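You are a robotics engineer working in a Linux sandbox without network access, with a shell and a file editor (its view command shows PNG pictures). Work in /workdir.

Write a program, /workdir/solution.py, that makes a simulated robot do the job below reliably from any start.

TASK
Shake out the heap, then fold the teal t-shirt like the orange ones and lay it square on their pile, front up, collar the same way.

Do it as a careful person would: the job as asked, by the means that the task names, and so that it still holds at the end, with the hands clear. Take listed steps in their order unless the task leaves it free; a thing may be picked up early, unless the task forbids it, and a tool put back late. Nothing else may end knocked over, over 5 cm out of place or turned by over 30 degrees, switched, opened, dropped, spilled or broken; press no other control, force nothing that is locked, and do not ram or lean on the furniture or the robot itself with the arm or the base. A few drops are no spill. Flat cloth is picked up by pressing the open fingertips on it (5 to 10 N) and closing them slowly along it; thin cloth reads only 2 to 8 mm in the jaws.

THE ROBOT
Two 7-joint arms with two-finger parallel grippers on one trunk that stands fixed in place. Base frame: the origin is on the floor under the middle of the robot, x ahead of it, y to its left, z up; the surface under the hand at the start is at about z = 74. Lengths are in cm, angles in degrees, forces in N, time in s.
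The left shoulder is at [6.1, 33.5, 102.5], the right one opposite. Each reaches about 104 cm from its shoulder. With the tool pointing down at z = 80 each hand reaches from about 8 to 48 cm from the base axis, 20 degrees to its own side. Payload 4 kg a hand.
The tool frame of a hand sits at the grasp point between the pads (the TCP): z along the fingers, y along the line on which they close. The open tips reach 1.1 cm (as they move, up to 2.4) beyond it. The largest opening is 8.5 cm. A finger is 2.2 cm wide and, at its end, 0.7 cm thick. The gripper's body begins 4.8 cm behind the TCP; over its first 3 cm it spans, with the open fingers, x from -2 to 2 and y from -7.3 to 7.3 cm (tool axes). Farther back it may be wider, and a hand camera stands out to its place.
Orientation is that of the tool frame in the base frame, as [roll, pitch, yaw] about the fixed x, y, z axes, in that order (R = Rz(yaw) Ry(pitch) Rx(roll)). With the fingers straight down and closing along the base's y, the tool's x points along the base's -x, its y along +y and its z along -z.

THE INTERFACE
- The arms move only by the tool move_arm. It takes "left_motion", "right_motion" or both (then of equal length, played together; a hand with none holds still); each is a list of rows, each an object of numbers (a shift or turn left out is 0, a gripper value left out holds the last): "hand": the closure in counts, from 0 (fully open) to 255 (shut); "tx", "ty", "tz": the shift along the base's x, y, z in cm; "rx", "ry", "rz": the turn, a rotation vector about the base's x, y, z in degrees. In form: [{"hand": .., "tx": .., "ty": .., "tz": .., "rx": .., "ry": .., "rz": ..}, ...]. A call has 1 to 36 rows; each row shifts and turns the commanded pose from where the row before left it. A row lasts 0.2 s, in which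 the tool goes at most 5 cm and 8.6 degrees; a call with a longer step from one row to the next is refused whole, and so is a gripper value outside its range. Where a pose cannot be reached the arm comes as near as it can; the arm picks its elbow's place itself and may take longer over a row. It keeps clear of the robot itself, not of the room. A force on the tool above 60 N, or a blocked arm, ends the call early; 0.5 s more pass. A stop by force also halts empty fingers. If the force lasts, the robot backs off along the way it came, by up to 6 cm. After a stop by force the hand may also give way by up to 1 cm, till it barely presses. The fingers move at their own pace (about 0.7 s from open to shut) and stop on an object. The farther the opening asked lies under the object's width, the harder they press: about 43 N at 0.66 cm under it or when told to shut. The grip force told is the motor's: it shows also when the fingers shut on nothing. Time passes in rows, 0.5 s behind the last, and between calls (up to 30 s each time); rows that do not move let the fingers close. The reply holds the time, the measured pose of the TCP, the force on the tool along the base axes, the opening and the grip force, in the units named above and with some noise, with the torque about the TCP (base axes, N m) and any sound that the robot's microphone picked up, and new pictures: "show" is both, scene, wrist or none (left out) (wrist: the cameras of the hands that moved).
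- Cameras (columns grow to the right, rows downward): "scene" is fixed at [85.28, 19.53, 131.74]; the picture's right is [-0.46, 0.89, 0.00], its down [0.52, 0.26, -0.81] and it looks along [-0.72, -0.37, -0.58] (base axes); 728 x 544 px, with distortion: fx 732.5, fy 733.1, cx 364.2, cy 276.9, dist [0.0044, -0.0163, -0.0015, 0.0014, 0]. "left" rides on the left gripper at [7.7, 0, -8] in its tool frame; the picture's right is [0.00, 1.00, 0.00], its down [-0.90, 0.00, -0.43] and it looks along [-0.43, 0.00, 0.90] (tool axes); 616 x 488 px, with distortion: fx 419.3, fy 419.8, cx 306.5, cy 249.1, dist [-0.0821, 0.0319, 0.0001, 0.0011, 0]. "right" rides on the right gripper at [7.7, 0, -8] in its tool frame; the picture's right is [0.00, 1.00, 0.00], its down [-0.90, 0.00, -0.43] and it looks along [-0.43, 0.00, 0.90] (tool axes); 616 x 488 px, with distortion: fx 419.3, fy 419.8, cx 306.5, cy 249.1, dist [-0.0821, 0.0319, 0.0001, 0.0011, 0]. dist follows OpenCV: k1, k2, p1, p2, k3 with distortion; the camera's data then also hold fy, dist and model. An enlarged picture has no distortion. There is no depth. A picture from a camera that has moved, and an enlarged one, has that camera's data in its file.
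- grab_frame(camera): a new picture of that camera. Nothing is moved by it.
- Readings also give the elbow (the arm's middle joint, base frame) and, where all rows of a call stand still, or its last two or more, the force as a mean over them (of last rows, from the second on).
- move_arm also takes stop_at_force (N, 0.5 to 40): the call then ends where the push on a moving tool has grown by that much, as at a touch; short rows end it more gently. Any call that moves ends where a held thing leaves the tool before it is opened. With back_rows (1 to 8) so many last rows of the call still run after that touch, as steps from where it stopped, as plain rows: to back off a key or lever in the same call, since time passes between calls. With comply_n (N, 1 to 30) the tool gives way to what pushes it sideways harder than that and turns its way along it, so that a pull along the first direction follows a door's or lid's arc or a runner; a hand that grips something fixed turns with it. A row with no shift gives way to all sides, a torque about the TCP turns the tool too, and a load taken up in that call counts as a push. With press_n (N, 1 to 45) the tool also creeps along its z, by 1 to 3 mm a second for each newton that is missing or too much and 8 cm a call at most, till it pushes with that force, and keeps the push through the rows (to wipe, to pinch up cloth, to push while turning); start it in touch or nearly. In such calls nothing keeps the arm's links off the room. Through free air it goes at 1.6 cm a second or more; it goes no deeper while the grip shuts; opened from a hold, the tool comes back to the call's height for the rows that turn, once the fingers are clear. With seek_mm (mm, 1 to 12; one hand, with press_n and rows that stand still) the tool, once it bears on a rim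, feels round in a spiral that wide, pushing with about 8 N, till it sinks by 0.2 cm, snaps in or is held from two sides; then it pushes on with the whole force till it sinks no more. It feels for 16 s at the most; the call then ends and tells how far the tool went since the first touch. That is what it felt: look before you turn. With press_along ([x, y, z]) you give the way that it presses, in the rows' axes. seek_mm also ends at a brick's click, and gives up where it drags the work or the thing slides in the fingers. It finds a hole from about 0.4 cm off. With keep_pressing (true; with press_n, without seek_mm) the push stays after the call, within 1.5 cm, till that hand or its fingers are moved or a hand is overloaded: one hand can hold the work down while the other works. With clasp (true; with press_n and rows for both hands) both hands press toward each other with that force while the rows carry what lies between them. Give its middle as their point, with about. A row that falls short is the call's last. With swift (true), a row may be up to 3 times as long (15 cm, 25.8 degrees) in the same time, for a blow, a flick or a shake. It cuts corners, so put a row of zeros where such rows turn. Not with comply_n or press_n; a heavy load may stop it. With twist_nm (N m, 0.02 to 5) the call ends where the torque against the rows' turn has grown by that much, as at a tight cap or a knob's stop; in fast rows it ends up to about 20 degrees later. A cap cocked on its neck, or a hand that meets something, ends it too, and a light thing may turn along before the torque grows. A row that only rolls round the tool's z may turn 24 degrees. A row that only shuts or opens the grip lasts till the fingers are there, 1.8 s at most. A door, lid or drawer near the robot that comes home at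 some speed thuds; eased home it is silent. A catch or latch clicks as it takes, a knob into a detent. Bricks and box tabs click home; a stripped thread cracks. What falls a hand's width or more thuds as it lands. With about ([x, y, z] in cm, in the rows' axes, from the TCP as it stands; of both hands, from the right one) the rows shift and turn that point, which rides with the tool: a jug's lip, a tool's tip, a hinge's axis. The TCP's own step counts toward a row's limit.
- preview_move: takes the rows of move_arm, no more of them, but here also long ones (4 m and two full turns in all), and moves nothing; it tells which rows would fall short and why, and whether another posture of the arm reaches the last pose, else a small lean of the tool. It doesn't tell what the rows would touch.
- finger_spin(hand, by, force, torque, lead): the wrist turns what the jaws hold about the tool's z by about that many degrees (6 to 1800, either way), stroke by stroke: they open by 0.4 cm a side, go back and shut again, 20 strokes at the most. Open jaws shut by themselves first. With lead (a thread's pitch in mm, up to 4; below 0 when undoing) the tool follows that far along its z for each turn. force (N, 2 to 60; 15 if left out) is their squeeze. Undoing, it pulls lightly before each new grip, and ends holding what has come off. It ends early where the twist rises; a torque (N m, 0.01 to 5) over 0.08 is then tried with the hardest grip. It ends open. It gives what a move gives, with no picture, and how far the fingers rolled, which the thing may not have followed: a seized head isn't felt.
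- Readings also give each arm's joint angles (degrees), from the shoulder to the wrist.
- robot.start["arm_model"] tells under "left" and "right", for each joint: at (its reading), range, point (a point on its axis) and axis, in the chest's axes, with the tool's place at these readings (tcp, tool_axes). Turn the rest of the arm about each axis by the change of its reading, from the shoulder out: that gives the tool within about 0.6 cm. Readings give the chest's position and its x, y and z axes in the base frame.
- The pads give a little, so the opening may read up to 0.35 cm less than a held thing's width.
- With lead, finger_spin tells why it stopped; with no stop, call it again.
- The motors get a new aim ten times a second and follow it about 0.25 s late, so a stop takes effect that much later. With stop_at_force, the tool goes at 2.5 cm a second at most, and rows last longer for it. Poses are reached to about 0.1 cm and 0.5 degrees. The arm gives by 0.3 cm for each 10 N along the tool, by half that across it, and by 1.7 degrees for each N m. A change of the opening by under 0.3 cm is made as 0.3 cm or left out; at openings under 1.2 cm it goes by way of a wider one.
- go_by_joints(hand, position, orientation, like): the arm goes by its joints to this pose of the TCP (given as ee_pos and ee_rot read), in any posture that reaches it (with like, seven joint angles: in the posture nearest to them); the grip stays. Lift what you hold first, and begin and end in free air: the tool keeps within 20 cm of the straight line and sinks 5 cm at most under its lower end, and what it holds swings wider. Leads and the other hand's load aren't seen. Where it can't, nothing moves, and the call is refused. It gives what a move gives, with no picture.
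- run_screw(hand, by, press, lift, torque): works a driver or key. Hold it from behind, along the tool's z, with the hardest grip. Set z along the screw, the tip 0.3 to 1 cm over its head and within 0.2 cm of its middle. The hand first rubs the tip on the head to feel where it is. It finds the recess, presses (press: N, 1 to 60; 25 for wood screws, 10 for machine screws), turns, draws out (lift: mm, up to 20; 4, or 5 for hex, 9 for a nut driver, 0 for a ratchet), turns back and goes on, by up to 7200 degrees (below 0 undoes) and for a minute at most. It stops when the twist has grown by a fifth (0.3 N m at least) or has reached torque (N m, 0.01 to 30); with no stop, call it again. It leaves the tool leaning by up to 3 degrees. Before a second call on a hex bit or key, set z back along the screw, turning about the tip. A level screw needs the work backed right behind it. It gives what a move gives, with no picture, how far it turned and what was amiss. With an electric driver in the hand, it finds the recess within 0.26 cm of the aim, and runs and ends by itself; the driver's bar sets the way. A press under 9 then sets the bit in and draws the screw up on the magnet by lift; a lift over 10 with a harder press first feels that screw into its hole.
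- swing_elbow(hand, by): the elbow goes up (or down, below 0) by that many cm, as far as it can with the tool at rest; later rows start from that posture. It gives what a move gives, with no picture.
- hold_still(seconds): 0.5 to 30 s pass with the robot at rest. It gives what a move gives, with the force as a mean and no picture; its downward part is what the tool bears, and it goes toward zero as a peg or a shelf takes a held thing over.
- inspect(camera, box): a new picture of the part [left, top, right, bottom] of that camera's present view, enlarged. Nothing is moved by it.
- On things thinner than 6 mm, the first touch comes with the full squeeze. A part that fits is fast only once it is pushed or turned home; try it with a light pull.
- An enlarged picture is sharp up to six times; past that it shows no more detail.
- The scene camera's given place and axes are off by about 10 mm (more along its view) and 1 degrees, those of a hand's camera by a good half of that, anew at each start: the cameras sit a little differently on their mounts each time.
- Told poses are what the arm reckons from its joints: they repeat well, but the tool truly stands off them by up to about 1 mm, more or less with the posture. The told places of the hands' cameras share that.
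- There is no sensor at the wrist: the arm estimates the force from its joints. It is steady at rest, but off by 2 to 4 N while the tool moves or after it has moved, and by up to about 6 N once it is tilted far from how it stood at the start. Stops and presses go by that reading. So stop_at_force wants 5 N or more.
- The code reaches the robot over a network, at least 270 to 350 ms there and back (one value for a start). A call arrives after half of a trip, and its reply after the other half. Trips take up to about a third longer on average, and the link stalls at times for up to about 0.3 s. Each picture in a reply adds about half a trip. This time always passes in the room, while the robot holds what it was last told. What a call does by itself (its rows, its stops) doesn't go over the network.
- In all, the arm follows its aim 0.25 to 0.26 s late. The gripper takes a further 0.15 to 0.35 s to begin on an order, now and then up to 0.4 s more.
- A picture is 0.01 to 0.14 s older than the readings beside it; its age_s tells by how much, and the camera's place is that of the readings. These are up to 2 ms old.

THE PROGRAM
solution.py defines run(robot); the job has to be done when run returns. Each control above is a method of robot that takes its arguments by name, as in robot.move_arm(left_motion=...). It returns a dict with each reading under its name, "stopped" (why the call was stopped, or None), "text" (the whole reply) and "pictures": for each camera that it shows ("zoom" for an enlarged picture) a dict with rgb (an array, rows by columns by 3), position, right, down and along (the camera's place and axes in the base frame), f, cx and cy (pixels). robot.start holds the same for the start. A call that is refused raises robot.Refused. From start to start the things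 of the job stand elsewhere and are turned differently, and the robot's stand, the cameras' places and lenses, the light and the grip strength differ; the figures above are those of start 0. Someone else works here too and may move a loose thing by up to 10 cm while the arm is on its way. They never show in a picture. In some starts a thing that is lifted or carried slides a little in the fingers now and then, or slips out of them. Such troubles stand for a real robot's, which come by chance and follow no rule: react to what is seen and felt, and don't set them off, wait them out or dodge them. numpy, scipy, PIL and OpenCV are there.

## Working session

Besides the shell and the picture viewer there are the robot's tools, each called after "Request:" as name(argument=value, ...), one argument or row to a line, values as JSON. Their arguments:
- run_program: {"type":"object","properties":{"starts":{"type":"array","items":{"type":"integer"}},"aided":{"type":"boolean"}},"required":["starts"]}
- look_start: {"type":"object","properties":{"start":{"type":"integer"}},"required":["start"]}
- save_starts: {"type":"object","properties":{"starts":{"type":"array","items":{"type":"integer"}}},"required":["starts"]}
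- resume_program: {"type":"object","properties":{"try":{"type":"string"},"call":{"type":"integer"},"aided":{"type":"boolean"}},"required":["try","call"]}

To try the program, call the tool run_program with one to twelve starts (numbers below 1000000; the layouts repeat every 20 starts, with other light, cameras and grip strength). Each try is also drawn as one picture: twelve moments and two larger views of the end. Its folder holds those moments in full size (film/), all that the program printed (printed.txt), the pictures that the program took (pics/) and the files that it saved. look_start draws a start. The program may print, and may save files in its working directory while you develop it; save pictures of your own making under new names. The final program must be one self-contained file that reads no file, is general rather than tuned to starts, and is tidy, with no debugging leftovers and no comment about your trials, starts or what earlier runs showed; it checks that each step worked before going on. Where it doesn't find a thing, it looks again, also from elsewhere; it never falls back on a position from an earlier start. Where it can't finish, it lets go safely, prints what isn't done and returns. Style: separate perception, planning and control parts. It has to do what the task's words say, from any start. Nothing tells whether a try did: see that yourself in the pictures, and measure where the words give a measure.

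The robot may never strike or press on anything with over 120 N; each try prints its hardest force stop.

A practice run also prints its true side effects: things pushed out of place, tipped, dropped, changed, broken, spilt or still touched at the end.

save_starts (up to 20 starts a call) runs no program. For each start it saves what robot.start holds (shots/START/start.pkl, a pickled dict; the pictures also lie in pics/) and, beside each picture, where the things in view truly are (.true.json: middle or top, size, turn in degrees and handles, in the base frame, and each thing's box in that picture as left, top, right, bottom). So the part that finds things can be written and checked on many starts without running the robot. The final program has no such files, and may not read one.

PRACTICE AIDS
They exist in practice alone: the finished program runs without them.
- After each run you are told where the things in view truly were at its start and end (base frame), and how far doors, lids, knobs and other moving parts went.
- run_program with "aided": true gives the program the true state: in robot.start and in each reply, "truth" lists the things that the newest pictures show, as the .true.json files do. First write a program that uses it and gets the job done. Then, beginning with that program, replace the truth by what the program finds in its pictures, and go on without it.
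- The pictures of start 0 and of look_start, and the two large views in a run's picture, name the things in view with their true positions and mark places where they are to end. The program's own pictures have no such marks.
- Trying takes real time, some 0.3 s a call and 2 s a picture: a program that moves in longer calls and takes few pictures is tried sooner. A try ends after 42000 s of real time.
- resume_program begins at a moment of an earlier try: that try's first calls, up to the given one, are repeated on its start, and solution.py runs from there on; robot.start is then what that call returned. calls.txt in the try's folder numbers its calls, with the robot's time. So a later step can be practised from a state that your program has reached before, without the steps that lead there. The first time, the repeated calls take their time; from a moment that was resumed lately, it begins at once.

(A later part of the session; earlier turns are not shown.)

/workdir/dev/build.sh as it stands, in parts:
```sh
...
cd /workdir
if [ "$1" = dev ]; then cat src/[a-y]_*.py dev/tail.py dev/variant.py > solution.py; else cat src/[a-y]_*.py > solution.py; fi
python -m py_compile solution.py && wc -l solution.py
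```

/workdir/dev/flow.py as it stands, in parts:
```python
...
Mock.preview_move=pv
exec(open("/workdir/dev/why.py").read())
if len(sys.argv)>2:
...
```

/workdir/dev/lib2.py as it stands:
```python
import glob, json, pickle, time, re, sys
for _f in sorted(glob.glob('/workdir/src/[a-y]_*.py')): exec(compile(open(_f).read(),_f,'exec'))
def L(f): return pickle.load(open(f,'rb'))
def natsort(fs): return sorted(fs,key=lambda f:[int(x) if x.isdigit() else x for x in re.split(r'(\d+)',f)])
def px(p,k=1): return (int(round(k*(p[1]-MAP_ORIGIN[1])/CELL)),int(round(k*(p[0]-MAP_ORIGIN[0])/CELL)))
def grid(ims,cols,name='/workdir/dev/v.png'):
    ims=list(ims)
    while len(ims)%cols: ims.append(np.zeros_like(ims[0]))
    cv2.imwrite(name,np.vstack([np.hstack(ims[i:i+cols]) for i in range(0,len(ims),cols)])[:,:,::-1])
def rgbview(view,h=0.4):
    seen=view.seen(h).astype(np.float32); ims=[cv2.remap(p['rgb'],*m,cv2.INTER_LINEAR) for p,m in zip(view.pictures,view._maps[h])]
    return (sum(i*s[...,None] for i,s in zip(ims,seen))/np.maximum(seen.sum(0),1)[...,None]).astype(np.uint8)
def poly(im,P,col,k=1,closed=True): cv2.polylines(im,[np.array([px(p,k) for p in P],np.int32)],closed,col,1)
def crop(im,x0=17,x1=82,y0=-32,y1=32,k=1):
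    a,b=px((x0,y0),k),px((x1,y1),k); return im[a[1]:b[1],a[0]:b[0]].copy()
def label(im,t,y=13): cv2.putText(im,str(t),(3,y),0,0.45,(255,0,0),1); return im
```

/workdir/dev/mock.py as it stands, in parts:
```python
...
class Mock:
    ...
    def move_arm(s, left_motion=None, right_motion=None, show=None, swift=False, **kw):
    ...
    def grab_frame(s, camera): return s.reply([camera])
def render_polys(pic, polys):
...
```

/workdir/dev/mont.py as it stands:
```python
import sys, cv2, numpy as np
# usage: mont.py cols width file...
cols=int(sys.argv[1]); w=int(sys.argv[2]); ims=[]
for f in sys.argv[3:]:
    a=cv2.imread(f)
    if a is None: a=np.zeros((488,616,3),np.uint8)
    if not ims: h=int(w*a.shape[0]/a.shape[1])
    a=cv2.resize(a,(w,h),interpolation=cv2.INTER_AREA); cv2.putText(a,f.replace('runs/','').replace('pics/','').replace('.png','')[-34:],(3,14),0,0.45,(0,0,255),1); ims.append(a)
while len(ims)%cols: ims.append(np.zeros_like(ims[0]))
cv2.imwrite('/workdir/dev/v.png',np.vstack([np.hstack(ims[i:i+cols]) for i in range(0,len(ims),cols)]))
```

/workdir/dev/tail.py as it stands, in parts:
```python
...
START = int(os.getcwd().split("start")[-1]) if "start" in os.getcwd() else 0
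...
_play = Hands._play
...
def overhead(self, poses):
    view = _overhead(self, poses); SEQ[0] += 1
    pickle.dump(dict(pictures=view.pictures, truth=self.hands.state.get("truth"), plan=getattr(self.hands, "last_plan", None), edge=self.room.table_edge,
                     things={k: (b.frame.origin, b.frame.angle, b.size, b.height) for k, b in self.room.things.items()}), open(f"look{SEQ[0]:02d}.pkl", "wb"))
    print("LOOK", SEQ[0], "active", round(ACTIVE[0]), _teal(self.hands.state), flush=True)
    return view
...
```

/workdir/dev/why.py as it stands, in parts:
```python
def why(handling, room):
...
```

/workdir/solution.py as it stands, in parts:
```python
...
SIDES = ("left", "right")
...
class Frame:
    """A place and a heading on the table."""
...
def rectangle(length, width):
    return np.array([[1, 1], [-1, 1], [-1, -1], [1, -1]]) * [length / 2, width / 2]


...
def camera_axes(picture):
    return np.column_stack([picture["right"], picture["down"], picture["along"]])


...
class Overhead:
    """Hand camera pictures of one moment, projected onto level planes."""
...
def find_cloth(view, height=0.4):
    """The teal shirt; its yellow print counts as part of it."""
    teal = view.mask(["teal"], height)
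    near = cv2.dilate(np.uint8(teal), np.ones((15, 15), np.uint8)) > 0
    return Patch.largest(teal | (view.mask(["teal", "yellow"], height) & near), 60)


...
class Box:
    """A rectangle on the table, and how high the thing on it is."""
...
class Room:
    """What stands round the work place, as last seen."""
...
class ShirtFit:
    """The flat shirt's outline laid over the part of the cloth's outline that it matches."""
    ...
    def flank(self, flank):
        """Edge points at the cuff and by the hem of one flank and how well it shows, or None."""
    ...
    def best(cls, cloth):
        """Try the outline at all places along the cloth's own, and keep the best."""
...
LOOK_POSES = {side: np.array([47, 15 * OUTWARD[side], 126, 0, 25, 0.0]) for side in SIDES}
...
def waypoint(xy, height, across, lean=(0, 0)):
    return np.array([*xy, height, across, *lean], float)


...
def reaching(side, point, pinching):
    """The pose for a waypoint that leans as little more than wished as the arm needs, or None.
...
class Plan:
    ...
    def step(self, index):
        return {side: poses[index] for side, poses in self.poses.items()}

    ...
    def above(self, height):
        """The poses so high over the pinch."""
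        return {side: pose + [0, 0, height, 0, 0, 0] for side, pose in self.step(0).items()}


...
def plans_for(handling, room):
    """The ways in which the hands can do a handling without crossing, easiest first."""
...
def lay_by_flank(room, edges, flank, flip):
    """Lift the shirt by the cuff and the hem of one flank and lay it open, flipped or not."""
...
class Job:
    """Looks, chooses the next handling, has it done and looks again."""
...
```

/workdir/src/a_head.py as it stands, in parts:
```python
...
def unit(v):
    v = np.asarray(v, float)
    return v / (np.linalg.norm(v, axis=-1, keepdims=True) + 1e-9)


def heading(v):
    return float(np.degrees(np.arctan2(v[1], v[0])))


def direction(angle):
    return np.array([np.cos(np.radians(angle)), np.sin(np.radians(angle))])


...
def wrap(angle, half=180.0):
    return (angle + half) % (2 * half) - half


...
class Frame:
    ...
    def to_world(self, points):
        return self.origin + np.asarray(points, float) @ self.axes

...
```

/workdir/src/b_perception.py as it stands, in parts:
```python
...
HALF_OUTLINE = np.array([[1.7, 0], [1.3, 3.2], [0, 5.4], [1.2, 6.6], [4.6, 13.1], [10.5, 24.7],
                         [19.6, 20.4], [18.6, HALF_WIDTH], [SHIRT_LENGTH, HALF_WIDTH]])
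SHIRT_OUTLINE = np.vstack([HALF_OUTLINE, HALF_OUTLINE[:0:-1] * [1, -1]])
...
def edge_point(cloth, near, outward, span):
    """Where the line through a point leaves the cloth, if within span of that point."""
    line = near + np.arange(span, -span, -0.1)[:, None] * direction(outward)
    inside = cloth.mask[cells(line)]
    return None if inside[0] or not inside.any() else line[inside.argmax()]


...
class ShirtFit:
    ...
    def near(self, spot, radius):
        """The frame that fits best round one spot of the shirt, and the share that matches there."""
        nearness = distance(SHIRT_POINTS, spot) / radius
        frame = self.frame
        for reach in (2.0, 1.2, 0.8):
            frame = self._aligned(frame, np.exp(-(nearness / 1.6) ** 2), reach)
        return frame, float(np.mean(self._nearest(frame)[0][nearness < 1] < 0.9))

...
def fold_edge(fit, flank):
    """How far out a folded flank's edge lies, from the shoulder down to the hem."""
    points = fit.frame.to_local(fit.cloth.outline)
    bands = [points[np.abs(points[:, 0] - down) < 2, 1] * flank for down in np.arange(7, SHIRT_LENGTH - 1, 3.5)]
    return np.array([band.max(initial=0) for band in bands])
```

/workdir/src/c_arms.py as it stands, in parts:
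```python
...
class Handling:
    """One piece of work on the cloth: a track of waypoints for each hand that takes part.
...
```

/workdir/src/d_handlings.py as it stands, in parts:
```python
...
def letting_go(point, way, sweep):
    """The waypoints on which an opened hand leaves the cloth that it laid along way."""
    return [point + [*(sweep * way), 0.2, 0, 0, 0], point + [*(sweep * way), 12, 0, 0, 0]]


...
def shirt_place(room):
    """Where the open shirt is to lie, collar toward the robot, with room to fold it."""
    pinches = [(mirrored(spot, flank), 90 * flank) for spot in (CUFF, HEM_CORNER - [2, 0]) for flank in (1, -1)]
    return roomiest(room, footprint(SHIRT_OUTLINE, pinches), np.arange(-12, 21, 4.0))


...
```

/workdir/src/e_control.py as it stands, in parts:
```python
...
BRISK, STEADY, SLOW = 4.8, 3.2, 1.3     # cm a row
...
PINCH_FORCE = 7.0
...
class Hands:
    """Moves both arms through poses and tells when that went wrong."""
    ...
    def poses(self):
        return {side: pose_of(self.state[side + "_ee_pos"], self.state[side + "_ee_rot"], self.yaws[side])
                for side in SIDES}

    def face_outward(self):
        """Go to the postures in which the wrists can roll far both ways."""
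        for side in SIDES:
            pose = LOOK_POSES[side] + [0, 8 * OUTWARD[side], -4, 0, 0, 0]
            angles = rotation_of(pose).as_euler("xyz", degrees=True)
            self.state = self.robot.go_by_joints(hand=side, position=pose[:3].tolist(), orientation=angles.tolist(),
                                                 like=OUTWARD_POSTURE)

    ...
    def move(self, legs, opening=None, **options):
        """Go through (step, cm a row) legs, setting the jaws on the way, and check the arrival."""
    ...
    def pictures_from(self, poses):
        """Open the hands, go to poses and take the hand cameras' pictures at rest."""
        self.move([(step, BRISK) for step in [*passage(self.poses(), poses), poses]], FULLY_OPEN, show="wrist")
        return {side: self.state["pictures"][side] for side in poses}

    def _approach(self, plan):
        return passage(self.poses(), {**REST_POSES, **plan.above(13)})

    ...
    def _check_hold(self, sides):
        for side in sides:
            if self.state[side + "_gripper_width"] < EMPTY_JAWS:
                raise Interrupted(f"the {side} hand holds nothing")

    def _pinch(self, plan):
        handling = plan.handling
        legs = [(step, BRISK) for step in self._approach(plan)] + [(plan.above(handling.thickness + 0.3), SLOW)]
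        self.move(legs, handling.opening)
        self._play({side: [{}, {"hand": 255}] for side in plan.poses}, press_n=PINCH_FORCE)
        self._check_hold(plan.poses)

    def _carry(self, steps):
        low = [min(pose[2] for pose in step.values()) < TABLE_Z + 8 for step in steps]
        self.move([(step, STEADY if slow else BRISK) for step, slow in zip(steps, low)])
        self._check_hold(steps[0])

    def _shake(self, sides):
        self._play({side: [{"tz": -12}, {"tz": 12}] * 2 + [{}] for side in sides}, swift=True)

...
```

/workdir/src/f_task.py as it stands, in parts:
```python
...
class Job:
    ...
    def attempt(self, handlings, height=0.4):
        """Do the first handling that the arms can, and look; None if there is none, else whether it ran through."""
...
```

```bash
cd /workdir; python - <<'EOF'
import re,glob,numpy as np
R=[]
for f in glob.glob('runs/00[56]_start*/printed.txt'):
    for l in open(f):
        for m in re.finditer(r'([lr]) \[([^\]]*)\] F\S+ \S+ \S+ w\S+ g\S+ q7=(\S+) el\[([^\]]*)\]',l):
            R.append([m[1]=='r',*map(float,m[2].split(',')),float(m[3]),*map(float,m[4].split(','))])
R=np.array(R); R=np.unique(R.round(),axis=0)
sg=np.where(R[:,0]==1,-1,1); S=np.c_[0*sg+6,33.5*sg]
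d=R[:,1:3]-S; u=d/np.linalg.norm(d,axis=1)[:,None]; n=np.c_[-u[:,1],u[:,0]]
off=sg*np.sum((R[:,5:7]-S)*n,1)
for right in (0,1):
  print('right' if right else 'left')
  for lo in range(-160,160,20):
    k=(R[:,0]==right)&(R[:,4]>=lo)&(R[:,4]<lo+20)&(R[:,3]<100)
    if k.sum(): print(lo,k.sum(),np.percentile(off[k],[0,50,100]).round())
EOF
ls runs/006_start4/pics | sed -n 50,75p | tr '\n' ' '; cat runs/006_start4/pics/035_left.json 2>/dev/null | head -c 700
```

```text
left
-100 30 [ 5.  7. 10.]
-80 60 [-5.  4.  7.]
-60 157 [-6.  5.  9.]
-40 53 [-5.  5. 10.]
-20 66 [-1.  6.  8.]
0 2 [5. 5. 5.]
20 16 [-1.  5. 11.]
40 13 [ 0.  9. 12.]
60 51 [ 3. 14. 17.]
80 92 [ 6. 10. 16.]
100 3 [1. 2. 4.]
120 3 [2. 3. 4.]
right
-160 2 [5. 5. 6.]
-140 8 [4. 5. 7.]
-120 6 [4. 4. 5.]
-80 1 [7. 7. 7.]
-60 8 [ 1.  7. 11.]
-40 135 [ 1.  5. 11.]
-20 30 [2. 3. 8.]
0 12 [ 2.  3. 13.]
20 2 [18. 18. 18.]
80 9 [11. 15. 19.]
100 34 [12. 16. 18.]
120 12 [13. 14. 15.]
035_right.png 041_scene.json 041_scene.png 042_scene.json 042_scene.png 045_left.json 045_left.png 045_right.json 045_right.png 051_scene.json 051_scene.png 055_left.json 055_left.png 055_right.json 055_right.png 061_scene.json 061_scene.png 072_left.json 072_left.png 072_right.json 072_right.png 077_scene.json 077_scene.png 078_scene.json 078_scene.png 079_scene.json {"position": [50.79, 14.97, 136.44], "right": [0.0055, -1.0, -0.0049], "down": [-0.9999, -0.0055, 0.0137], "along": [-0.0137, 0.0049, -0.9999], "f": 419.3, "cx": 306.5, "cy": 249.1, "fy": 419.8, "dist": [-0.0821, 0.0319, 0.0001, 0.0011, 0], "model": "radial", "age_s": 0.028}
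```

```bash
cd /workdir; python - <<'EOF'
p='src/e_control.py'; s=open(p).read()
old=s[s.index("    def _pinch(self, plan):"):s.index("    def _carry(")]
new='''    def _pinch(self, plan):
        handling = plan.handling
        legs = [(step, BRISK) for step in self._approach(plan)] + [(plan.above(handling.thickness + 0.3), SLOW)]
        self.move(legs, handling.opening)
        if handling.thickness > 1.0:
            self._touch_down(plan.poses, handling.thickness)
        self._play({side: [{}, {}, {"hand": 255}] for side in plan.poses}, press_n=PINCH_FORCE)
        self._check_hold(plan.poses)

    def _touch_down(self, sides, depth):
        rows = [{"tz": -0.5}] * round(depth / 0.5 - 0.6)
        self.state = self.robot.move_arm(**{side + "_motion": rows for side in sides}, stop_at_force=PINCH_FORCE)

'''
s=s.replace(old,new); open(p,'w').write(s)
p='dev/tail.py'; s=open(p).read()
s=s.replace("edge=self.room.table_edge,","edge=self.room.table_edge, mounts=self.mounts,"); open(p,'w').write(s)
EOF
cat > dev/xbase.py <<'EOF'

# ---- resume harness ----
import glob, json
def xjob(robot, run, look):
    d = pickle.load(open(f"/workdir/runs/{run}_start{START}/look{look:02d}.pkl", "rb")); job = Job.__new__(Job)
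    job.hands = Hands(robot); job.handlings = 0; job.mounts = d.get("mounts")
    if job.mounts is None:
        job.mounts = {}
        for side, pic in zip(SIDES, d["pictures"]):
            for f in glob.glob(f"/workdir/runs/{run}_start{START}/pics/*_{side}.png"):
                if np.array_equal(cv2.imread(f)[:, :, ::-1], pic["rgb"]):
                    raw = json.load(open(f[:-3] + "json")); A = camera_axes(raw)
                    job.mounts[side] = np.r_[A.T @ (pic["position"] - raw["position"]), Rotation.from_matrix(A.T @ camera_axes(pic)).as_rotvec(degrees=True)]
    job.room = Room(d["edge"]); job.room.things = {k: Box(Frame(o, a), s, h) for k, (o, a, s, h) in d["things"].items()}
    job.view = Overhead(d["pictures"]); job.cloth = find_cloth(job.view)
    pickle.dump(d, open("look00.pkl", "wb"))
    return job
def snap(job): job.hands.robot.grab_frame(camera="scene")
EOF
cat > dev/xb.sh <<'EOF'
#!/bin/bash
cd /workdir; cat src/[a-y]_*.py dev/tail.py dev/xbase.py $1 > solution.py; echo '
def run(robot):
    try: experiment(robot)
    finally: print(" " * 3000)' >> solution.py; python -m py_compile solution.py
EOF
chmod +x dev/xb.sh
cat > dev/x1.py <<'EOF'
def experiment(robot):
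    job = xjob(robot, "006", 5); H = job.hands
    fit = ShirtFit.best(job.cloth); edges = fit.flank(-1)[0]; print(edges)
    h = next(lay_by_flank(job.room, edges, -1, False))
    plan = [p for p in plans_for(h, job.room)][0]
    plan.poses["right"][:, 3] -= 180 * (plan.poses["right"][0, 3] > 90)
    plan.poses["right"][0, 4:] = [0, 0]
    print(plan.poses["right"][0], plan.poses["left"][0])
    H._pinch(plan)
    def hold(y, z, span, tilt):
        return {"right": reaching("right", waypoint([30, y], z, 0), False), "left": reaching("left", waypoint([30 + span, y], z - tilt, 0), False)}
    def go(*a):
        H.move([(hold(*a), BRISK)], show="scene")
    H.move([(plan.step(1), BRISK), (plan.step(2), BRISK)])
    go(-14, 52, 24, 0); go(-14, 52, 27.5, 0); go(-14, 52, 26.5, 7)
    H._play({s: [{"ty": 12}, {"ty": -12}] * 2 + [{}] for s in SIDES}, swift=True); snap(job)
    H._play({s: [{"tz": -14}, {"tz": 14}] * 2 + [{}] for s in SIDES}, swift=True); snap(job)
    go(-14, 52, 24.5, 13)
EOF
dev/xb.sh dev/x1.py; cd /tmp/flow_start4 2>/dev/null || mkdir -p /tmp/flow_start4; cat > /workdir/dev/xtest.py <<'EOF'
import sys, os
s=int(sys.argv[1]); os.makedirs(f'/tmp/flow_start{s}',exist_ok=True); os.chdir(f'/tmp/flow_start{s}')
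exec(open('/workdir/dev/mock.py').read()); exec(compile(open('/workdir/solution.py').read(),'/workdir/solution.py','exec'))
Mock.preview_move=lambda self,**k:{'text':''}
m=Mock(s,lambda pic,m:render_polys(pic,[(rectangle(30,30)+[50,0],74.5,(50,130,120))])); m.grab_frame=lambda camera:None
H=Hands(m); H.face_outward(); H.pictures_from(LOOK_POSES); m.start=dict(m.start,**{k:v for k,v in H.state.items() if k!='pictures'}); run(m)
EOF
python /workdir/dev/xtest.py 4 | cut -c1-250
```

```text
   t=1.5 real=0 n=3 {'show': 'wrist'} None | l [47.0, 15.0, 126.0] F[0, 0, 0] w8.5 g20 q7=-33.0 el[10, 33, 144] | r [47.0, -15.0, 126.0] F[0, 0, 0] w8.5 g20 q7=-33.0 el[10, -32, 144] |
[[ 43.41160499 -22.44835823]
 [ 68.03107117 -17.87912757]]
[ 43.17438348 -21.17018533  76.3         -1.65060621   0.
   0.        ] [ 66.9322545  -16.60095468  76.13252287  10.51413434  22.
   0.        ]
   t=6.8 real=1 n=22 {} None | l [66.9, -16.6, 77.1] F[0, 0, 0] w4.2 g20 q7=-67.0 el[36, 6, 115] | r [43.2, -21.2, 77.3] F[0, 0, 0] w4.2 g20 q7=-29.0 el[31, -28, 136] |
   t=8.3 real=1 n=3 {'press_n': 7.0} None | r [43.2, -21.2, 77.3] F[0, 0, 0] w0.5 g20 q7=-29.0 el[31, -28, 136] | l [66.9, -16.6, 77.1] F[0, 0, 0] w0.5 g20 q7=-67.0 el[36, 6, 115] |
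   t=11.0 real=1 n=9 {'show': 'scene'} None | l [62.6, -2.0, 108.0] F[0, 0, 0] w0.5 g20 q7=-50.0 el[34, 21, 131] | r [38.6, -7.8, 108.1] F[0, 0, 0] w0.5 g20 q7=-30.0 el[16, -29, 143] |
   t=13.1 real=1 n=6 {'show': 'scene'} None | l [53.1, -13.1, 127.9] F[0, 0, 0] w0.5 g20 q7=-51.0 el[24, 21, 139] | r [29.6, -14.3, 128.2] F[0, 0, 0] w0.5 g20 q7=-35.0 el[1, -35, 144] |
   t=14.2 real=1 n=1 {'show': 'scene'} None | l [56.5, -13.0, 127.8] F[0, 0, 0] w0.5 g20 q7=-48.0 el[26, 21, 138] | r [29.6, -14.3, 128.2] F[0, 0, 0] w0.5 g20 q7=-35.0 el[1, -35, 144] |
   t=15.5 real=1 n=2 {'show': 'scene'} None | l [55.7, -13.2, 121.0] F[0, 0, 0] w0.5 g20 q7=-49.0 el[27, 20, 136] | r [29.6, -14.3, 128.2] F[0, 0, 0] w0.5 g20 q7=-35.0 el[1, -35, 144] |
   t=17.4 real=1 n=5 {'swift': True, 'show': 'scene'} None | l [55.7, -13.2, 121.0] F[0, 0, 0] w0.5 g20 q7=-50.0 el[27, 20, 136] | r [29.6, -14.3, 128.2] F[0, 0, 0] w0.5 g20 q7=-32.0 el[1, -34, 144] |
   t=19.3 real=1 n=5 {'swift': True, 'show': 'scene'} None | l [55.7, -13.2, 121.0] F[0, 0, 0] w0.5 g20 q7=-50.0 el[27, 20, 136] | r [29.6, -14.3, 128.2] F[0, 0, 0] w0.5 g20 q7=-32.0 el[1, -34, 144] |
   t=20.6 real=1 n=2 {'show': 'scene'} None | l [54.0, -13.4, 115.2] F[0, 0, 0] w0.5 g20 q7=-52.0 el[29, 18, 135] | r [29.6, -14.3, 128.2] F[0, 0, 0] w0.5 g20 q7=-32.0 el[1, -34, 144] |
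                                                                                                                                                                                                                                                          
```

Request:
resume_program(
  try="006_start4",
  call=34,
  aided=true,
)

```text
start 4: the program ran to its end; ended at 159 s after 11 calls; force stops 0; side effects: small tee is still touched; picture: runs/007_start4/film.png
truly, at the start (base frame, cm): teal t-shirt middle [48.5, -1.3, 77.4], its own corners (two of the hem, then the upper outer ends) [[47.8, -5.7, 74.1], [45.8, -0.7, 74.2], [47.5, 10.3, 74.1], [54.3, -5.2, 74.1]], the middle of its top edge [48.6, 1.6, 79.7], 18% lying open; folded orange t-shirt middle [45.9, 36.0, 78.0], turned -115.0 degrees; folded orange t-shirt middle [46.7, 36.3, 75.9], turned -117.0 degrees; laundry board middle [46.6, 36.2, 74.4], turned -116.0 degrees; laundry tub middle [65.4, -33.8, 78.2], turned -100.0 degrees
truly, at the end (base frame, cm): teal t-shirt middle [36.5, -13.7, 104.6], its own corners (two of the hem, then the upper outer ends) [[47.8, -12.3, 88.7], [53.6, -13.8, 114.3], [28.3, -16.2, 125.4], [33.0, -10.5, 82.9]], the middle of its top edge [24.6, -16.6, 103.8], 15% lying open
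```

```bash
cd /workdir; cut -c1-250 runs/007_start4/printed.txt | head -16; python dev/mont.py 4 400 $(ls runs/007_start4/pics/*scene.png | tail -8)
```

```text
[[ 43.41160499 -22.44835823]
 [ 68.03107117 -17.87912757]]
[ 43.17438348 -21.17018533  76.3         -1.65060621   0.
   0.        ] [ 66.9322545  -16.60095468  76.13252287  10.51413434  22.
   0.        ]
   t=138.7 real=838 n=23 {} None | l [67.0, -16.6, 77.1] F[0.6, 0.8, 2.7] w4.25 g0.1 q7=-58.7 el[33, 3, 115] | r [43.0, -21.2, 77.4] F[0.0, 0.0, -1.2] w4.25 g0.1 q7=-47.2 el[32, -33, 135] |
   t=141.1 real=861 n=3 {'press_n': 7.0} None | r [43.2, -21.0, 76.6] F[-0.1, 0.5, 6.9] w0.35 g36.8 q7=-47.7 el[33, -33, 135] | l [67.2, -16.7, 77.0] F[-1.0, 2.2, 6.7] w0.33 g36.8 q7=-58.7 el[33, 3, 115] |
   t=143.9 real=892 n=10 {'show': 'scene'} None | l [62.6, -2.0, 107.6] F[1.1, 2.2, 1.6] w0.33 g37.3 q7=-42.9 el[32, 18, 132] | r [38.4, -7.9, 107.6] F[-0.3, -0.8, -1.3] w0.35 g36.5 q7=-37.2 el[19, -32, 143] |
   t=146.4 real=916 n=6 {'show': 'scene'} None | l [53.0, -13.1, 128.0] F[-0.2, 0.9, 0.7] w0.33 g36.6 q7=-44.2 el[21, 19, 139] | r [29.6, -14.3, 128.3] F[-0.3, -0.7, -2.9] w0.35 g36.8 q7=-30.6 el[0, -33, 144] |
   t=147.6 real=928 n=1 {'show': 'scene'} None | l [56.4, -13.0, 128.0] F[-3.2, 1.3, 3.0] w0.33 g36.5 q7=-42.0 el[23, 19, 138] | r [29.6, -14.3, 128.2] F[-0.2, 0.3, -1.7] w0.35 g37.1 q7=-30.6 el[0, -33, 144] |
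   t=149.1 real=944 n=2 {'show': 'scene'} None | l [55.9, -13.1, 120.8] F[-1.7, 1.9, 1.0] w0.33 g37.0 q7=-42.6 el[24, 18, 137] | r [29.6, -14.3, 128.2] F[0.1, -0.2, -1.5] w0.35 g36.7 q7=-30.6 el[0, -33, 144] |
   t=153.0 real=982 n=5 {'swift': True, 'show': 'scene'} None | l [55.8, -13.2, 120.8] F[0.3, 0.9, 2.5] w0.33 g37.2 q7=-42.9 el[24, 18, 137] | r [29.6, -14.3, 128.2] F[-0.1, -0.5, -2.5] w0.35 g36.5 q7=-29.8 el[0, -33, 144] |
   t=157.4 real=1033 n=5 {'swift': True, 'show': 'scene'} None | l [55.9, -13.1, 120.8] F[-1.5, 1.0, 1.2] w0.33 g36.5 q7=-42.8 el[24, 18, 137] | r [29.6, -14.4, 128.2] F[1.1, 0.1, -1.8] w0.35 g36.5 q7=-29.6 el[0, -33, 144] |
   t=159.2 real=1053 n=2 {'show': 'scene'} None | l [53.9, -13.5, 115.2] F[-2.0, 0.4, 2.0] w0.33 g36.7 q7=-44.0 el[25, 16, 136] | r [29.6, -14.2, 128.3] F[1.9, -0.6, -3.0] w0.35 g37.1 q7=-29.9 el[0, -33, 144] |
                                                                                                                                                                                                                                                          
```

View /workdir/dev/v.png

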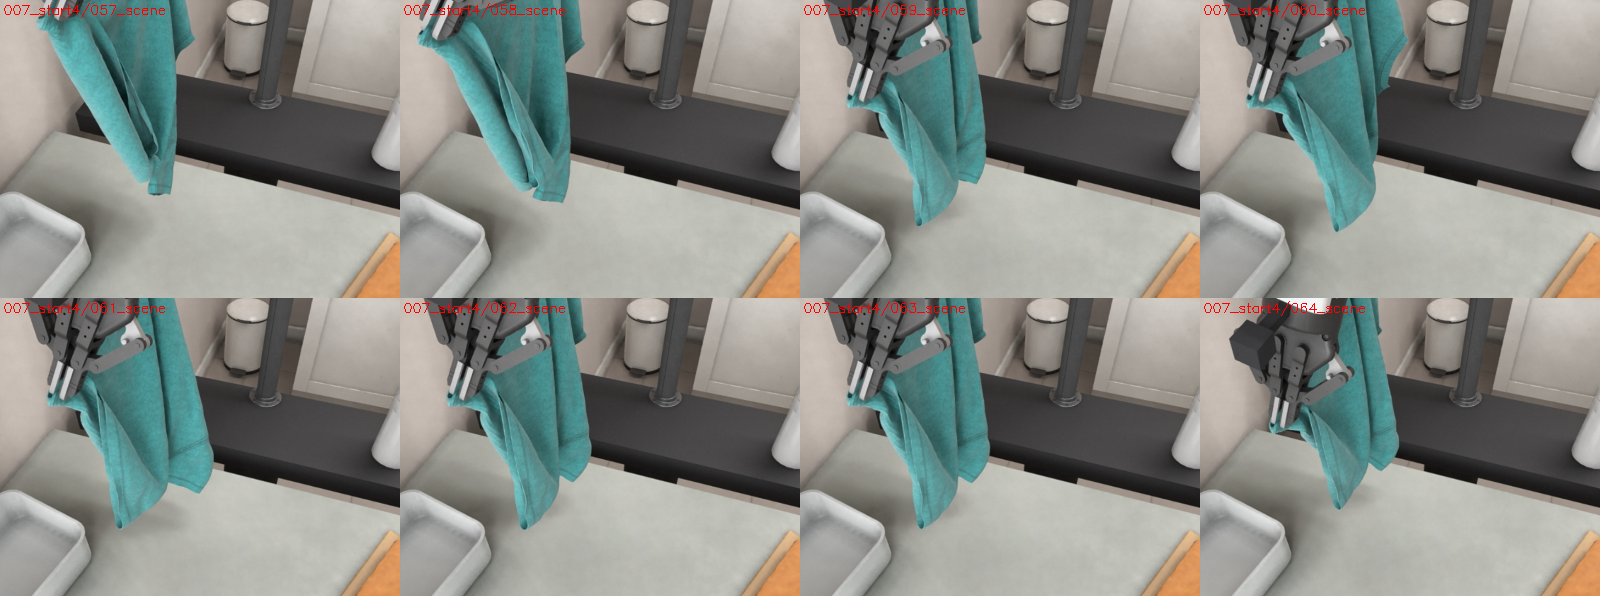

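```bash
cd /workdir; cat >> dev/xbase.py <<'EOF'
def top_depth(s): return float(np.interp(abs(s), HALF_OUTLINE[2:6, 1], HALF_OUTLINE[2:6, 0]))
def pair_lay(job, name, edges, outwards, targets, way, depth, opening=3.4, outside=0.4, slack=0.8, lead=3.5, sweep=1.5, shake=False, end=1.0, drop=(0, 0)):
    pinches = [waypoint(e - (opening / 2 - outside) * direction(o), 0, o) for e, o in zip(edges, outwards)]
    turn = wrap(heading(targets[1] - targets[0]) - heading(edges[1] - edges[0]))
    ends = np.array([t - (opening - outside) * direction(o + turn) for t, o in zip(targets, outwards)])
    ends += slack / 2 * unit(ends.mean(0) - ends)
    tracks = []
    for p, e, dr in zip(pinches, ends, drop):
        hang = e - (depth - dr + 1) * way; top = depth + 7 - dr; tr = [p]
        for share, hgt in ((0, 7), (0.3, 0.6 * top), (0.65, 0.9 * top), (1, top)):
            tr.append(waypoint(p[:2] + share * (hang - p[:2]), hgt, p[3] + share * turn))
        for ahead, hgt in ((depth - dr, depth - dr), (depth - dr - 8, depth - dr - 8 + lead), (8, 8 + lead), (2, 2.5 + end), (0, end)):
            tr.append(waypoint(e - ahead * way, hgt, p[3] + turn))
        tracks.append(tr + letting_go(tr[-1], direction(p[3] + turn), sweep))
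    return Handling(name, np.array(tracks), opening, 0.4, 20.0, 4 if shake else None)
def shoulder_lay(job, s0, **k):
    fit = ShirtFit.best(job.cloth); place = shirt_place(job.room); edges = []
    for f in (1, -1):
        spot = np.array([top_depth(s0), f * s0]); fr = fit.near(spot, 10)[0]
        edges.append(edge_point(job.cloth, fr.to_world(spot), fr.angle + 180, 3))
    return pair_lay(job, f"shoulder{s0}", edges, [fit.frame.angle + 180] * 2, place.to_world([[top_depth(s0), f * s0] for f in (1, -1)]), -direction(place.angle), 44 - top_depth(s0) - 3, **k)
def hem_lay(job, s0=14.6, **k):
    fit = ShirtFit.best(job.cloth); place = shirt_place(job.room); edges = []
    for f in (1, -1):
        spot = np.array([44, f * s0]); fr = fit.near(spot, 10)[0]
        edges.append(edge_point(job.cloth, fr.to_world(spot), fr.angle, 3))
    return pair_lay(job, f"hem{s0}", edges, [fit.frame.angle] * 2, place.to_world([[44, f * s0] for f in (1, -1)]), direction(place.angle), 41, **k)
def do(job, h):
    if job.attempt([h]) is None: exec(open("/workdir/dev/why.py").read(), globals()); why(h, job.room)
EOF
cat > dev/x1.py <<'EOF'
def experiment(robot):
    job = xjob(robot, "006", 5)
    do(job, shoulder_lay(job, 11))
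    do(job, shoulder_lay(job, 15))
    do(job, hem_lay(job))
EOF
dev/xb.sh dev/x1.py; python dev/xtest.py 4 2>&1 | cut -c1-250 | head -14
```

```text
   t=1.5 real=0 n=3 {'show': 'wrist'} None | l [47.0, 15.0, 126.0] F[0, 0, 0] w8.5 g20 q7=-33.0 el[10, 33, 144] | r [47.0, -15.0, 126.0] F[0, 0, 0] w8.5 g20 q7=-33.0 el[10, -32, 144] |
DO shoulder11 {'left': ([36.8, 11.3, 76.3, -95.7, 0.0, 0.0], [32.9, 8.1, 77.3, -85.3, 0.0, 0.0]), 'right': ([34.4, -9.7, 76.3, 84.3, 0.0, 0.0], [34.4, -13.1, 77.3, 94.7, 0.0, 0.0])}
   t=7.2 real=1 n=24 {} None | l [36.8, 11.3, 77.0] F[0, 0, 0] w3.4 g20 q7=37.0 el[30, 24, 136] | r [34.4, -9.7, 77.0] F[0, 0, 0] w3.4 g20 q7=22.0 el[29, -22, 136] |
   t=8.7 real=1 n=3 {'press_n': 7.0} None | l [36.8, 11.3, 77.0] F[0, 0, 0] w0.5 g20 q7=37.0 el[30, 24, 136] | r [34.4, -9.7, 77.0] F[0, 0, 0] w0.5 g20 q7=22.0 el[29, -22, 136] |
   t=16.0 real=1 n=32 {'show': 'scene'} None | l [32.9, 8.0, 77.3] F[0, 0, 0] w0.5 g20 q7=20.0 el[28, 21, 136] | r [34.4, -13.1, 77.3] F[0, 0, 0] w0.5 g20 q7=32.0 el[29, -25, 137] |
   t=17.1 real=1 n=1 {} None | l [32.9, 8.0, 77.3] F[0, 0, 0] w3.0 g20 q7=20.0 el[28, 21, 136] | r [34.4, -13.1, 77.3] F[0, 0, 0] w3.0 g20 q7=32.0 el[29, -25, 137] |
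   t=19.0 real=1 n=5 {} None | l [31.4, 8.0, 89.3] F[0, 0, 0] w3.0 g20 q7=27.0 el[20, 28, 142] | r [32.9, -13.2, 89.3] F[0, 0, 0] w3.0 g20 q7=43.0 el[20, -31, 142] |
   t=22.9 real=1 n=15 {'show': 'wrist'} None | l [47.0, 15.0, 126.0] F[0, 0, 0] w8.5 g20 q7=-33.0 el[10, 32, 144] | r [47.0, -15.0, 126.0] F[0, 0, 0] w8.5 g20 q7=-34.0 el[10, -33, 144] |
LOOK 1 active 18 None
                                                                                                                                                                                                                                                          
Traceback (most recent call last):
  File "/workdir/dev/xtest.py", line 6, in <module>
    H=Hands(m); H.face_outward(); H.pictures_from(LOOK_POSES); m.start=dict(m.start,**{k:v for k,v in H.state.items() if k!='pictures'}); run(m)
                                                                                                                                          ~~~^^^
```

Request:
resume_program(
  try="006_start4",
  call=34,
  aided=true,
)

```text
start 4: the program ran to its end; ended at 212 s after 21 calls; force stops 0; side effects: none; picture: runs/008_start4/film.png
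truly, at the start (base frame, cm): teal t-shirt middle [48.5, -1.3, 77.4], its own corners (two of the hem, then the upper outer ends) [[47.8, -5.7, 74.1], [45.8, -0.7, 74.2], [47.5, 10.3, 74.1], [54.3, -5.2, 74.1]], the middle of its top edge [48.6, 1.6, 79.7], 18% lying open; folded orange t-shirt middle [45.9, 36.0, 78.0], turned -115.0 degrees; folded orange t-shirt middle [46.7, 36.3, 75.9], turned -117.0 degrees; laundry board middle [46.6, 36.2, 74.4], turned -116.0 degrees; laundry tub middle [65.4, -33.8, 78.2], turned -100.0 degrees
truly, at the end (base frame, cm): teal t-shirt middle [47.6, -2.3, 74.5], its own corners (two of the hem, then the upper outer ends) [[68.0, 14.8, 74.2], [70.7, -15.3, 75.1], [38.9, -20.9, 74.1], [38.2, 13.6, 74.6]], the middle of its top edge [27.8, -3.8, 74.2], 93% lying open
```

```bash
cd /workdir; grep -v "^ *$" runs/008_start4/printed.txt | cut -c1-250 | grep -v "n=1 \|wrist"; K=1.1 C=4 python dev/looks.py 008 4:1-9
```

```text
DO shoulder11 {'left': ([36.8, 11.3, 76.3, -95.7, 0.0, 0.0], [32.9, 8.1, 77.3, -85.3, 0.0, 0.0]), 'right': ([34.4, -9.7, 76.3, 84.3, 0.0, 0.0], [34.4, -13.1, 77.3, 94.7, 0.0, 0.0])}
   t=139.8 real=21 n=24 {} None | l [36.8, 11.2, 77.0] F[0.2, 1.7, 1.7] w3.4 g0.0 q7=59.5 el[27, 19, 137] | r [34.4, -9.7, 77.0] F[0.2, -1.0, 0.0] w3.45 g0.1 q7=1.6 el[33, -27, 134] |
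   t=142.5 real=51 n=3 {'press_n': 7.0} None | l [36.9, 11.1, 76.6] F[-0.6, 1.1, 6.8] w0.15 g35.1 q7=59.5 el[27, 19, 136] | r [34.6, -9.6, 76.6] F[1.5, -0.4, 6.3] w0.35 g36.8 q7=0.7 el[33, -26, 134] |
   t=150.0 real=129 n=32 {'show': 'scene'} None | l [32.8, 8.2, 77.1] F[-0.9, 1.8, 1.6] w0.0 g30.9 q7=43.1 el[24, 17, 137] | r [34.1, -13.1, 76.9] F[0.4, 0.5, -1.1] w0.35 g36.5 q7=11.1 el[33, -29, 135] |
shoulder11: the left hand holds nothing
   t=155.0 real=154 n=6 {} None | l [32.8, 8.2, 93.9] F[-1.0, 0.3, 0.8] w4.53 g0.1 q7=43.4 el[14, 26, 143] | r [34.2, -13.1, 94.0] F[-0.4, -0.2, -1.3] w4.53 g0.1 q7=33.3 el[22, -37, 141] |
LOOK 1 active 18 {'own_corners': [[71.2, 13.1, 74.2], [72.0, -16.5, 75.2], [41.3, -15.0, 74.1], [40.8, 19.1, 75.2]], 'neck': [30.3, -2.6, 74.2], 'lies_open': 0.9, 'top_z': 76.9}
DO shoulder15 {'left': ([34.7, 11.7, 76.3, -87.3, 0.0, 0.0], [34.7, 13.2, 77.3, -84.5, 0.0, 0.0]), 'right': ([35.3, -17.1, 76.3, 92.7, 0.0, 0.0], [36.7, -15.9, 77.3, 95.5, 0.0, 0.0])}
   t=165.7 real=169 n=22 {} None | l [34.7, 11.7, 77.0] F[-1.0, 0.6, 2.5] w3.45 g0.1 q7=50.8 el[25, 19, 137] | r [35.3, -17.0, 77.0] F[-0.4, 1.4, -0.3] w3.4 g0.2 q7=12.7 el[33, -33, 135] |
   t=171.9 real=243 n=3 {'press_n': 7.0} None | l [34.7, 11.6, 76.6] F[1.0, 0.5, 7.5] w0.33 g8.1 q7=51.0 el[26, 19, 137] | r [35.4, -17.0, 76.8] F[1.3, 0.1, 6.7] w0.33 g36.0 q7=12.2 el[33, -33, 135] |
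   t=179.2 real=326 n=31 {'show': 'scene'} None | l [34.6, 13.3, 77.0] F[-0.4, 1.7, 1.5] w0.33 g6.6 q7=50.8 el[26, 20, 137] | r [36.6, -16.0, 77.0] F[1.3, 0.1, -0.5] w0.33 g36.2 q7=19.5 el[33, -32, 135] |
   t=182.7 real=351 n=5 {} None | l [33.1, 13.0, 89.4] F[-1.0, 1.2, 0.7] w3.0 g0.1 q7=49.5 el[16, 26, 143] | r [35.2, -16.0, 89.2] F[0.2, -0.4, -2.5] w3.0 g0.0 q7=35.0 el[24, -37, 140] |
LOOK 2 active 42 {'own_corners': [[70.6, 16.7, 74.2], [72.8, -13.8, 75.0], [41.4, -19.2, 74.1], [38.1, 21.7, 75.2]], 'neck': [30.8, -1.5, 74.2], 'lies_open': 0.93, 'top_z': 76.5}
DO hem14.6 {'left': ([69.5, 15.8, 76.3, -84.5, 0.0, 0.0], [67.1, 14.0, 77.3, -84.6, 0.0, 0.0]), 'right': ([71.6, -12.7, 76.3, 95.5, 0.0, 0.0], [69.0, -14.4, 77.3, 95.4, 0.0, 0.0])}
   t=193.6 real=364 n=24 {} None | l [69.6, 15.8, 77.0] F[0.3, 1.7, 0.4] w3.4 g0.1 q7=68.7 el[42, 24, 122] | r [71.6, -12.7, 77.0] F[-0.2, 0.6, -0.8] w3.45 g0.0 q7=60.9 el[47, -31, 114] |
   t=196.0 real=387 n=3 {'press_n': 7.0} None | l [69.6, 15.8, 76.6] F[-0.8, 1.4, 7.0] w0.28 g36.6 q7=68.8 el[43, 24, 121] | r [71.6, -12.7, 76.6] F[0.2, -0.2, 6.3] w0.28 g36.6 q7=60.8 el[47, -31, 114] |
   t=204.5 real=472 n=35 {'show': 'scene'} None | l [67.0, 14.0, 77.0] F[-1.5, 1.8, 2.1] w0.28 g36.9 q7=65.3 el[41, 24, 123] | r [69.0, -14.4, 76.9] F[-0.5, -0.4, 1.8] w0.28 g36.8 q7=58.4 el[45, -33, 117] |
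   t=208.0 real=497 n=5 {} None | l [68.5, 14.1, 89.4] F[-0.4, -0.3, 1.2] w3.0 g0.0 q7=66.0 el[39, 25, 127] | r [70.5, -14.2, 89.3] F[0.0, -0.1, -2.8] w3.0 g0.0 q7=64.8 el[44, -31, 121] |
LOOK 3 active 63 {'own_corners': [[68.0, 14.8, 74.2], [70.7, -15.3, 75.1], [38.9, -20.9, 74.1], [38.2, 13.6, 74.6]], 'neck': [27.8, -3.8, 74.2], 'lies_open': 0.93, 'top_z': 77.3}
```

View /workdir/dev/v.png

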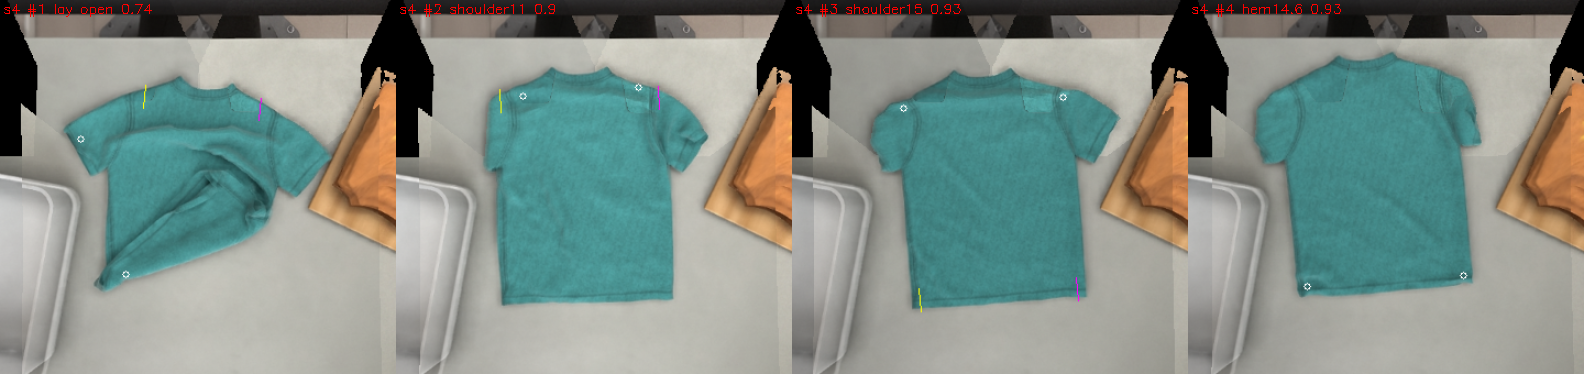

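```bash
cd /workdir; cat runs/008_start4/calls.txt | tail -24 | tr '\n' ';'; cat > dev/t_flat.py <<'EOF'
exec(open('/workdir/dev/lib2.py').read()); ims=[]
for f in sys.argv[1:]:
    d=L(f); v=Overhead(d['pictures']); c=find_cloth(v); fit=ShirtFit.best(c); im=cv2.resize(rgbview(v),None,fx=2,fy=2)
    poly(im,fit.frame.to_world(SHIRT_OUTLINE),(255,0,255),2); print(f,round(fit.score),np.mean(fit.gaps<1.6).round(2),c.area,fit.frame,fold_edge(fit,1).round(1),fold_edge(fit,-1).round(1))
    ims.append(crop(im,24,78,-28,28,2))
grid(ims,3)
EOF
python dev/t_flat.py runs/008_start4/look0{1,2,3}.pkl
```

```text
32 124.7 s move_arm;33 126.7 s move_arm;34 132.1 s move_arm;35 133.4 s preview_move;36 139.8 s move_arm;37 142.5 s move_arm;38 150.0 s move_arm;39 152.3 s move_arm;40 155.0 s move_arm;41 158.8 s move_arm;42 160.5 s preview_move;43 165.7 s move_arm;44 171.9 s move_arm;45 179.2 s move_arm;46 180.9 s move_arm;47 182.7 s move_arm;48 186.5 s move_arm;49 188.0 s preview_move;50 193.6 s move_arm;51 196.0 s move_arm;52 204.5 s move_arm;53 206.2 s move_arm;54 208.0 s move_arm;55 211.8 s move_arm;runs/008_start4/look01.pkl 163 0.84 1344.4000000000003 Frame(origin=array([28.76030791, -3.2365966 ]), angle=np.float64(2.7100348494348907)) [19.7 22.  23.  22.1 19.2 16.  16.  15.9 15.9 15.7 15.3] [16.2 16.4 16.9 17.  15.5 15.6 15.6 15.7 15.8 15.5 15.6]
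runs/008_start4/look02.pkl 176 0.9 1392.0800000000004 Frame(origin=array([28.69815903, -2.27569319]), angle=np.float64(5.514477002850896)) [21.3 24.1 24.  22.1 19.7 16.  16.  15.9 15.8 15.6 15.6] [19.5 20.6 20.6 19.3 15.6 15.7 15.9 15.9 15.9 15.9 15.9]
runs/008_start4/look03.pkl 188 0.84 1388.8400000000004 Frame(origin=array([26.14980486, -4.06870072]), angle=np.float64(5.042048311027088)) [18.2 19.1 19.1 19.6 15.8 15.9 15.9 16.  15.9 15.9 16. ] [20.  20.3 20.9 20.4 15.8 15.8 15.8 15.8 15.8 15.9 15.9]
```

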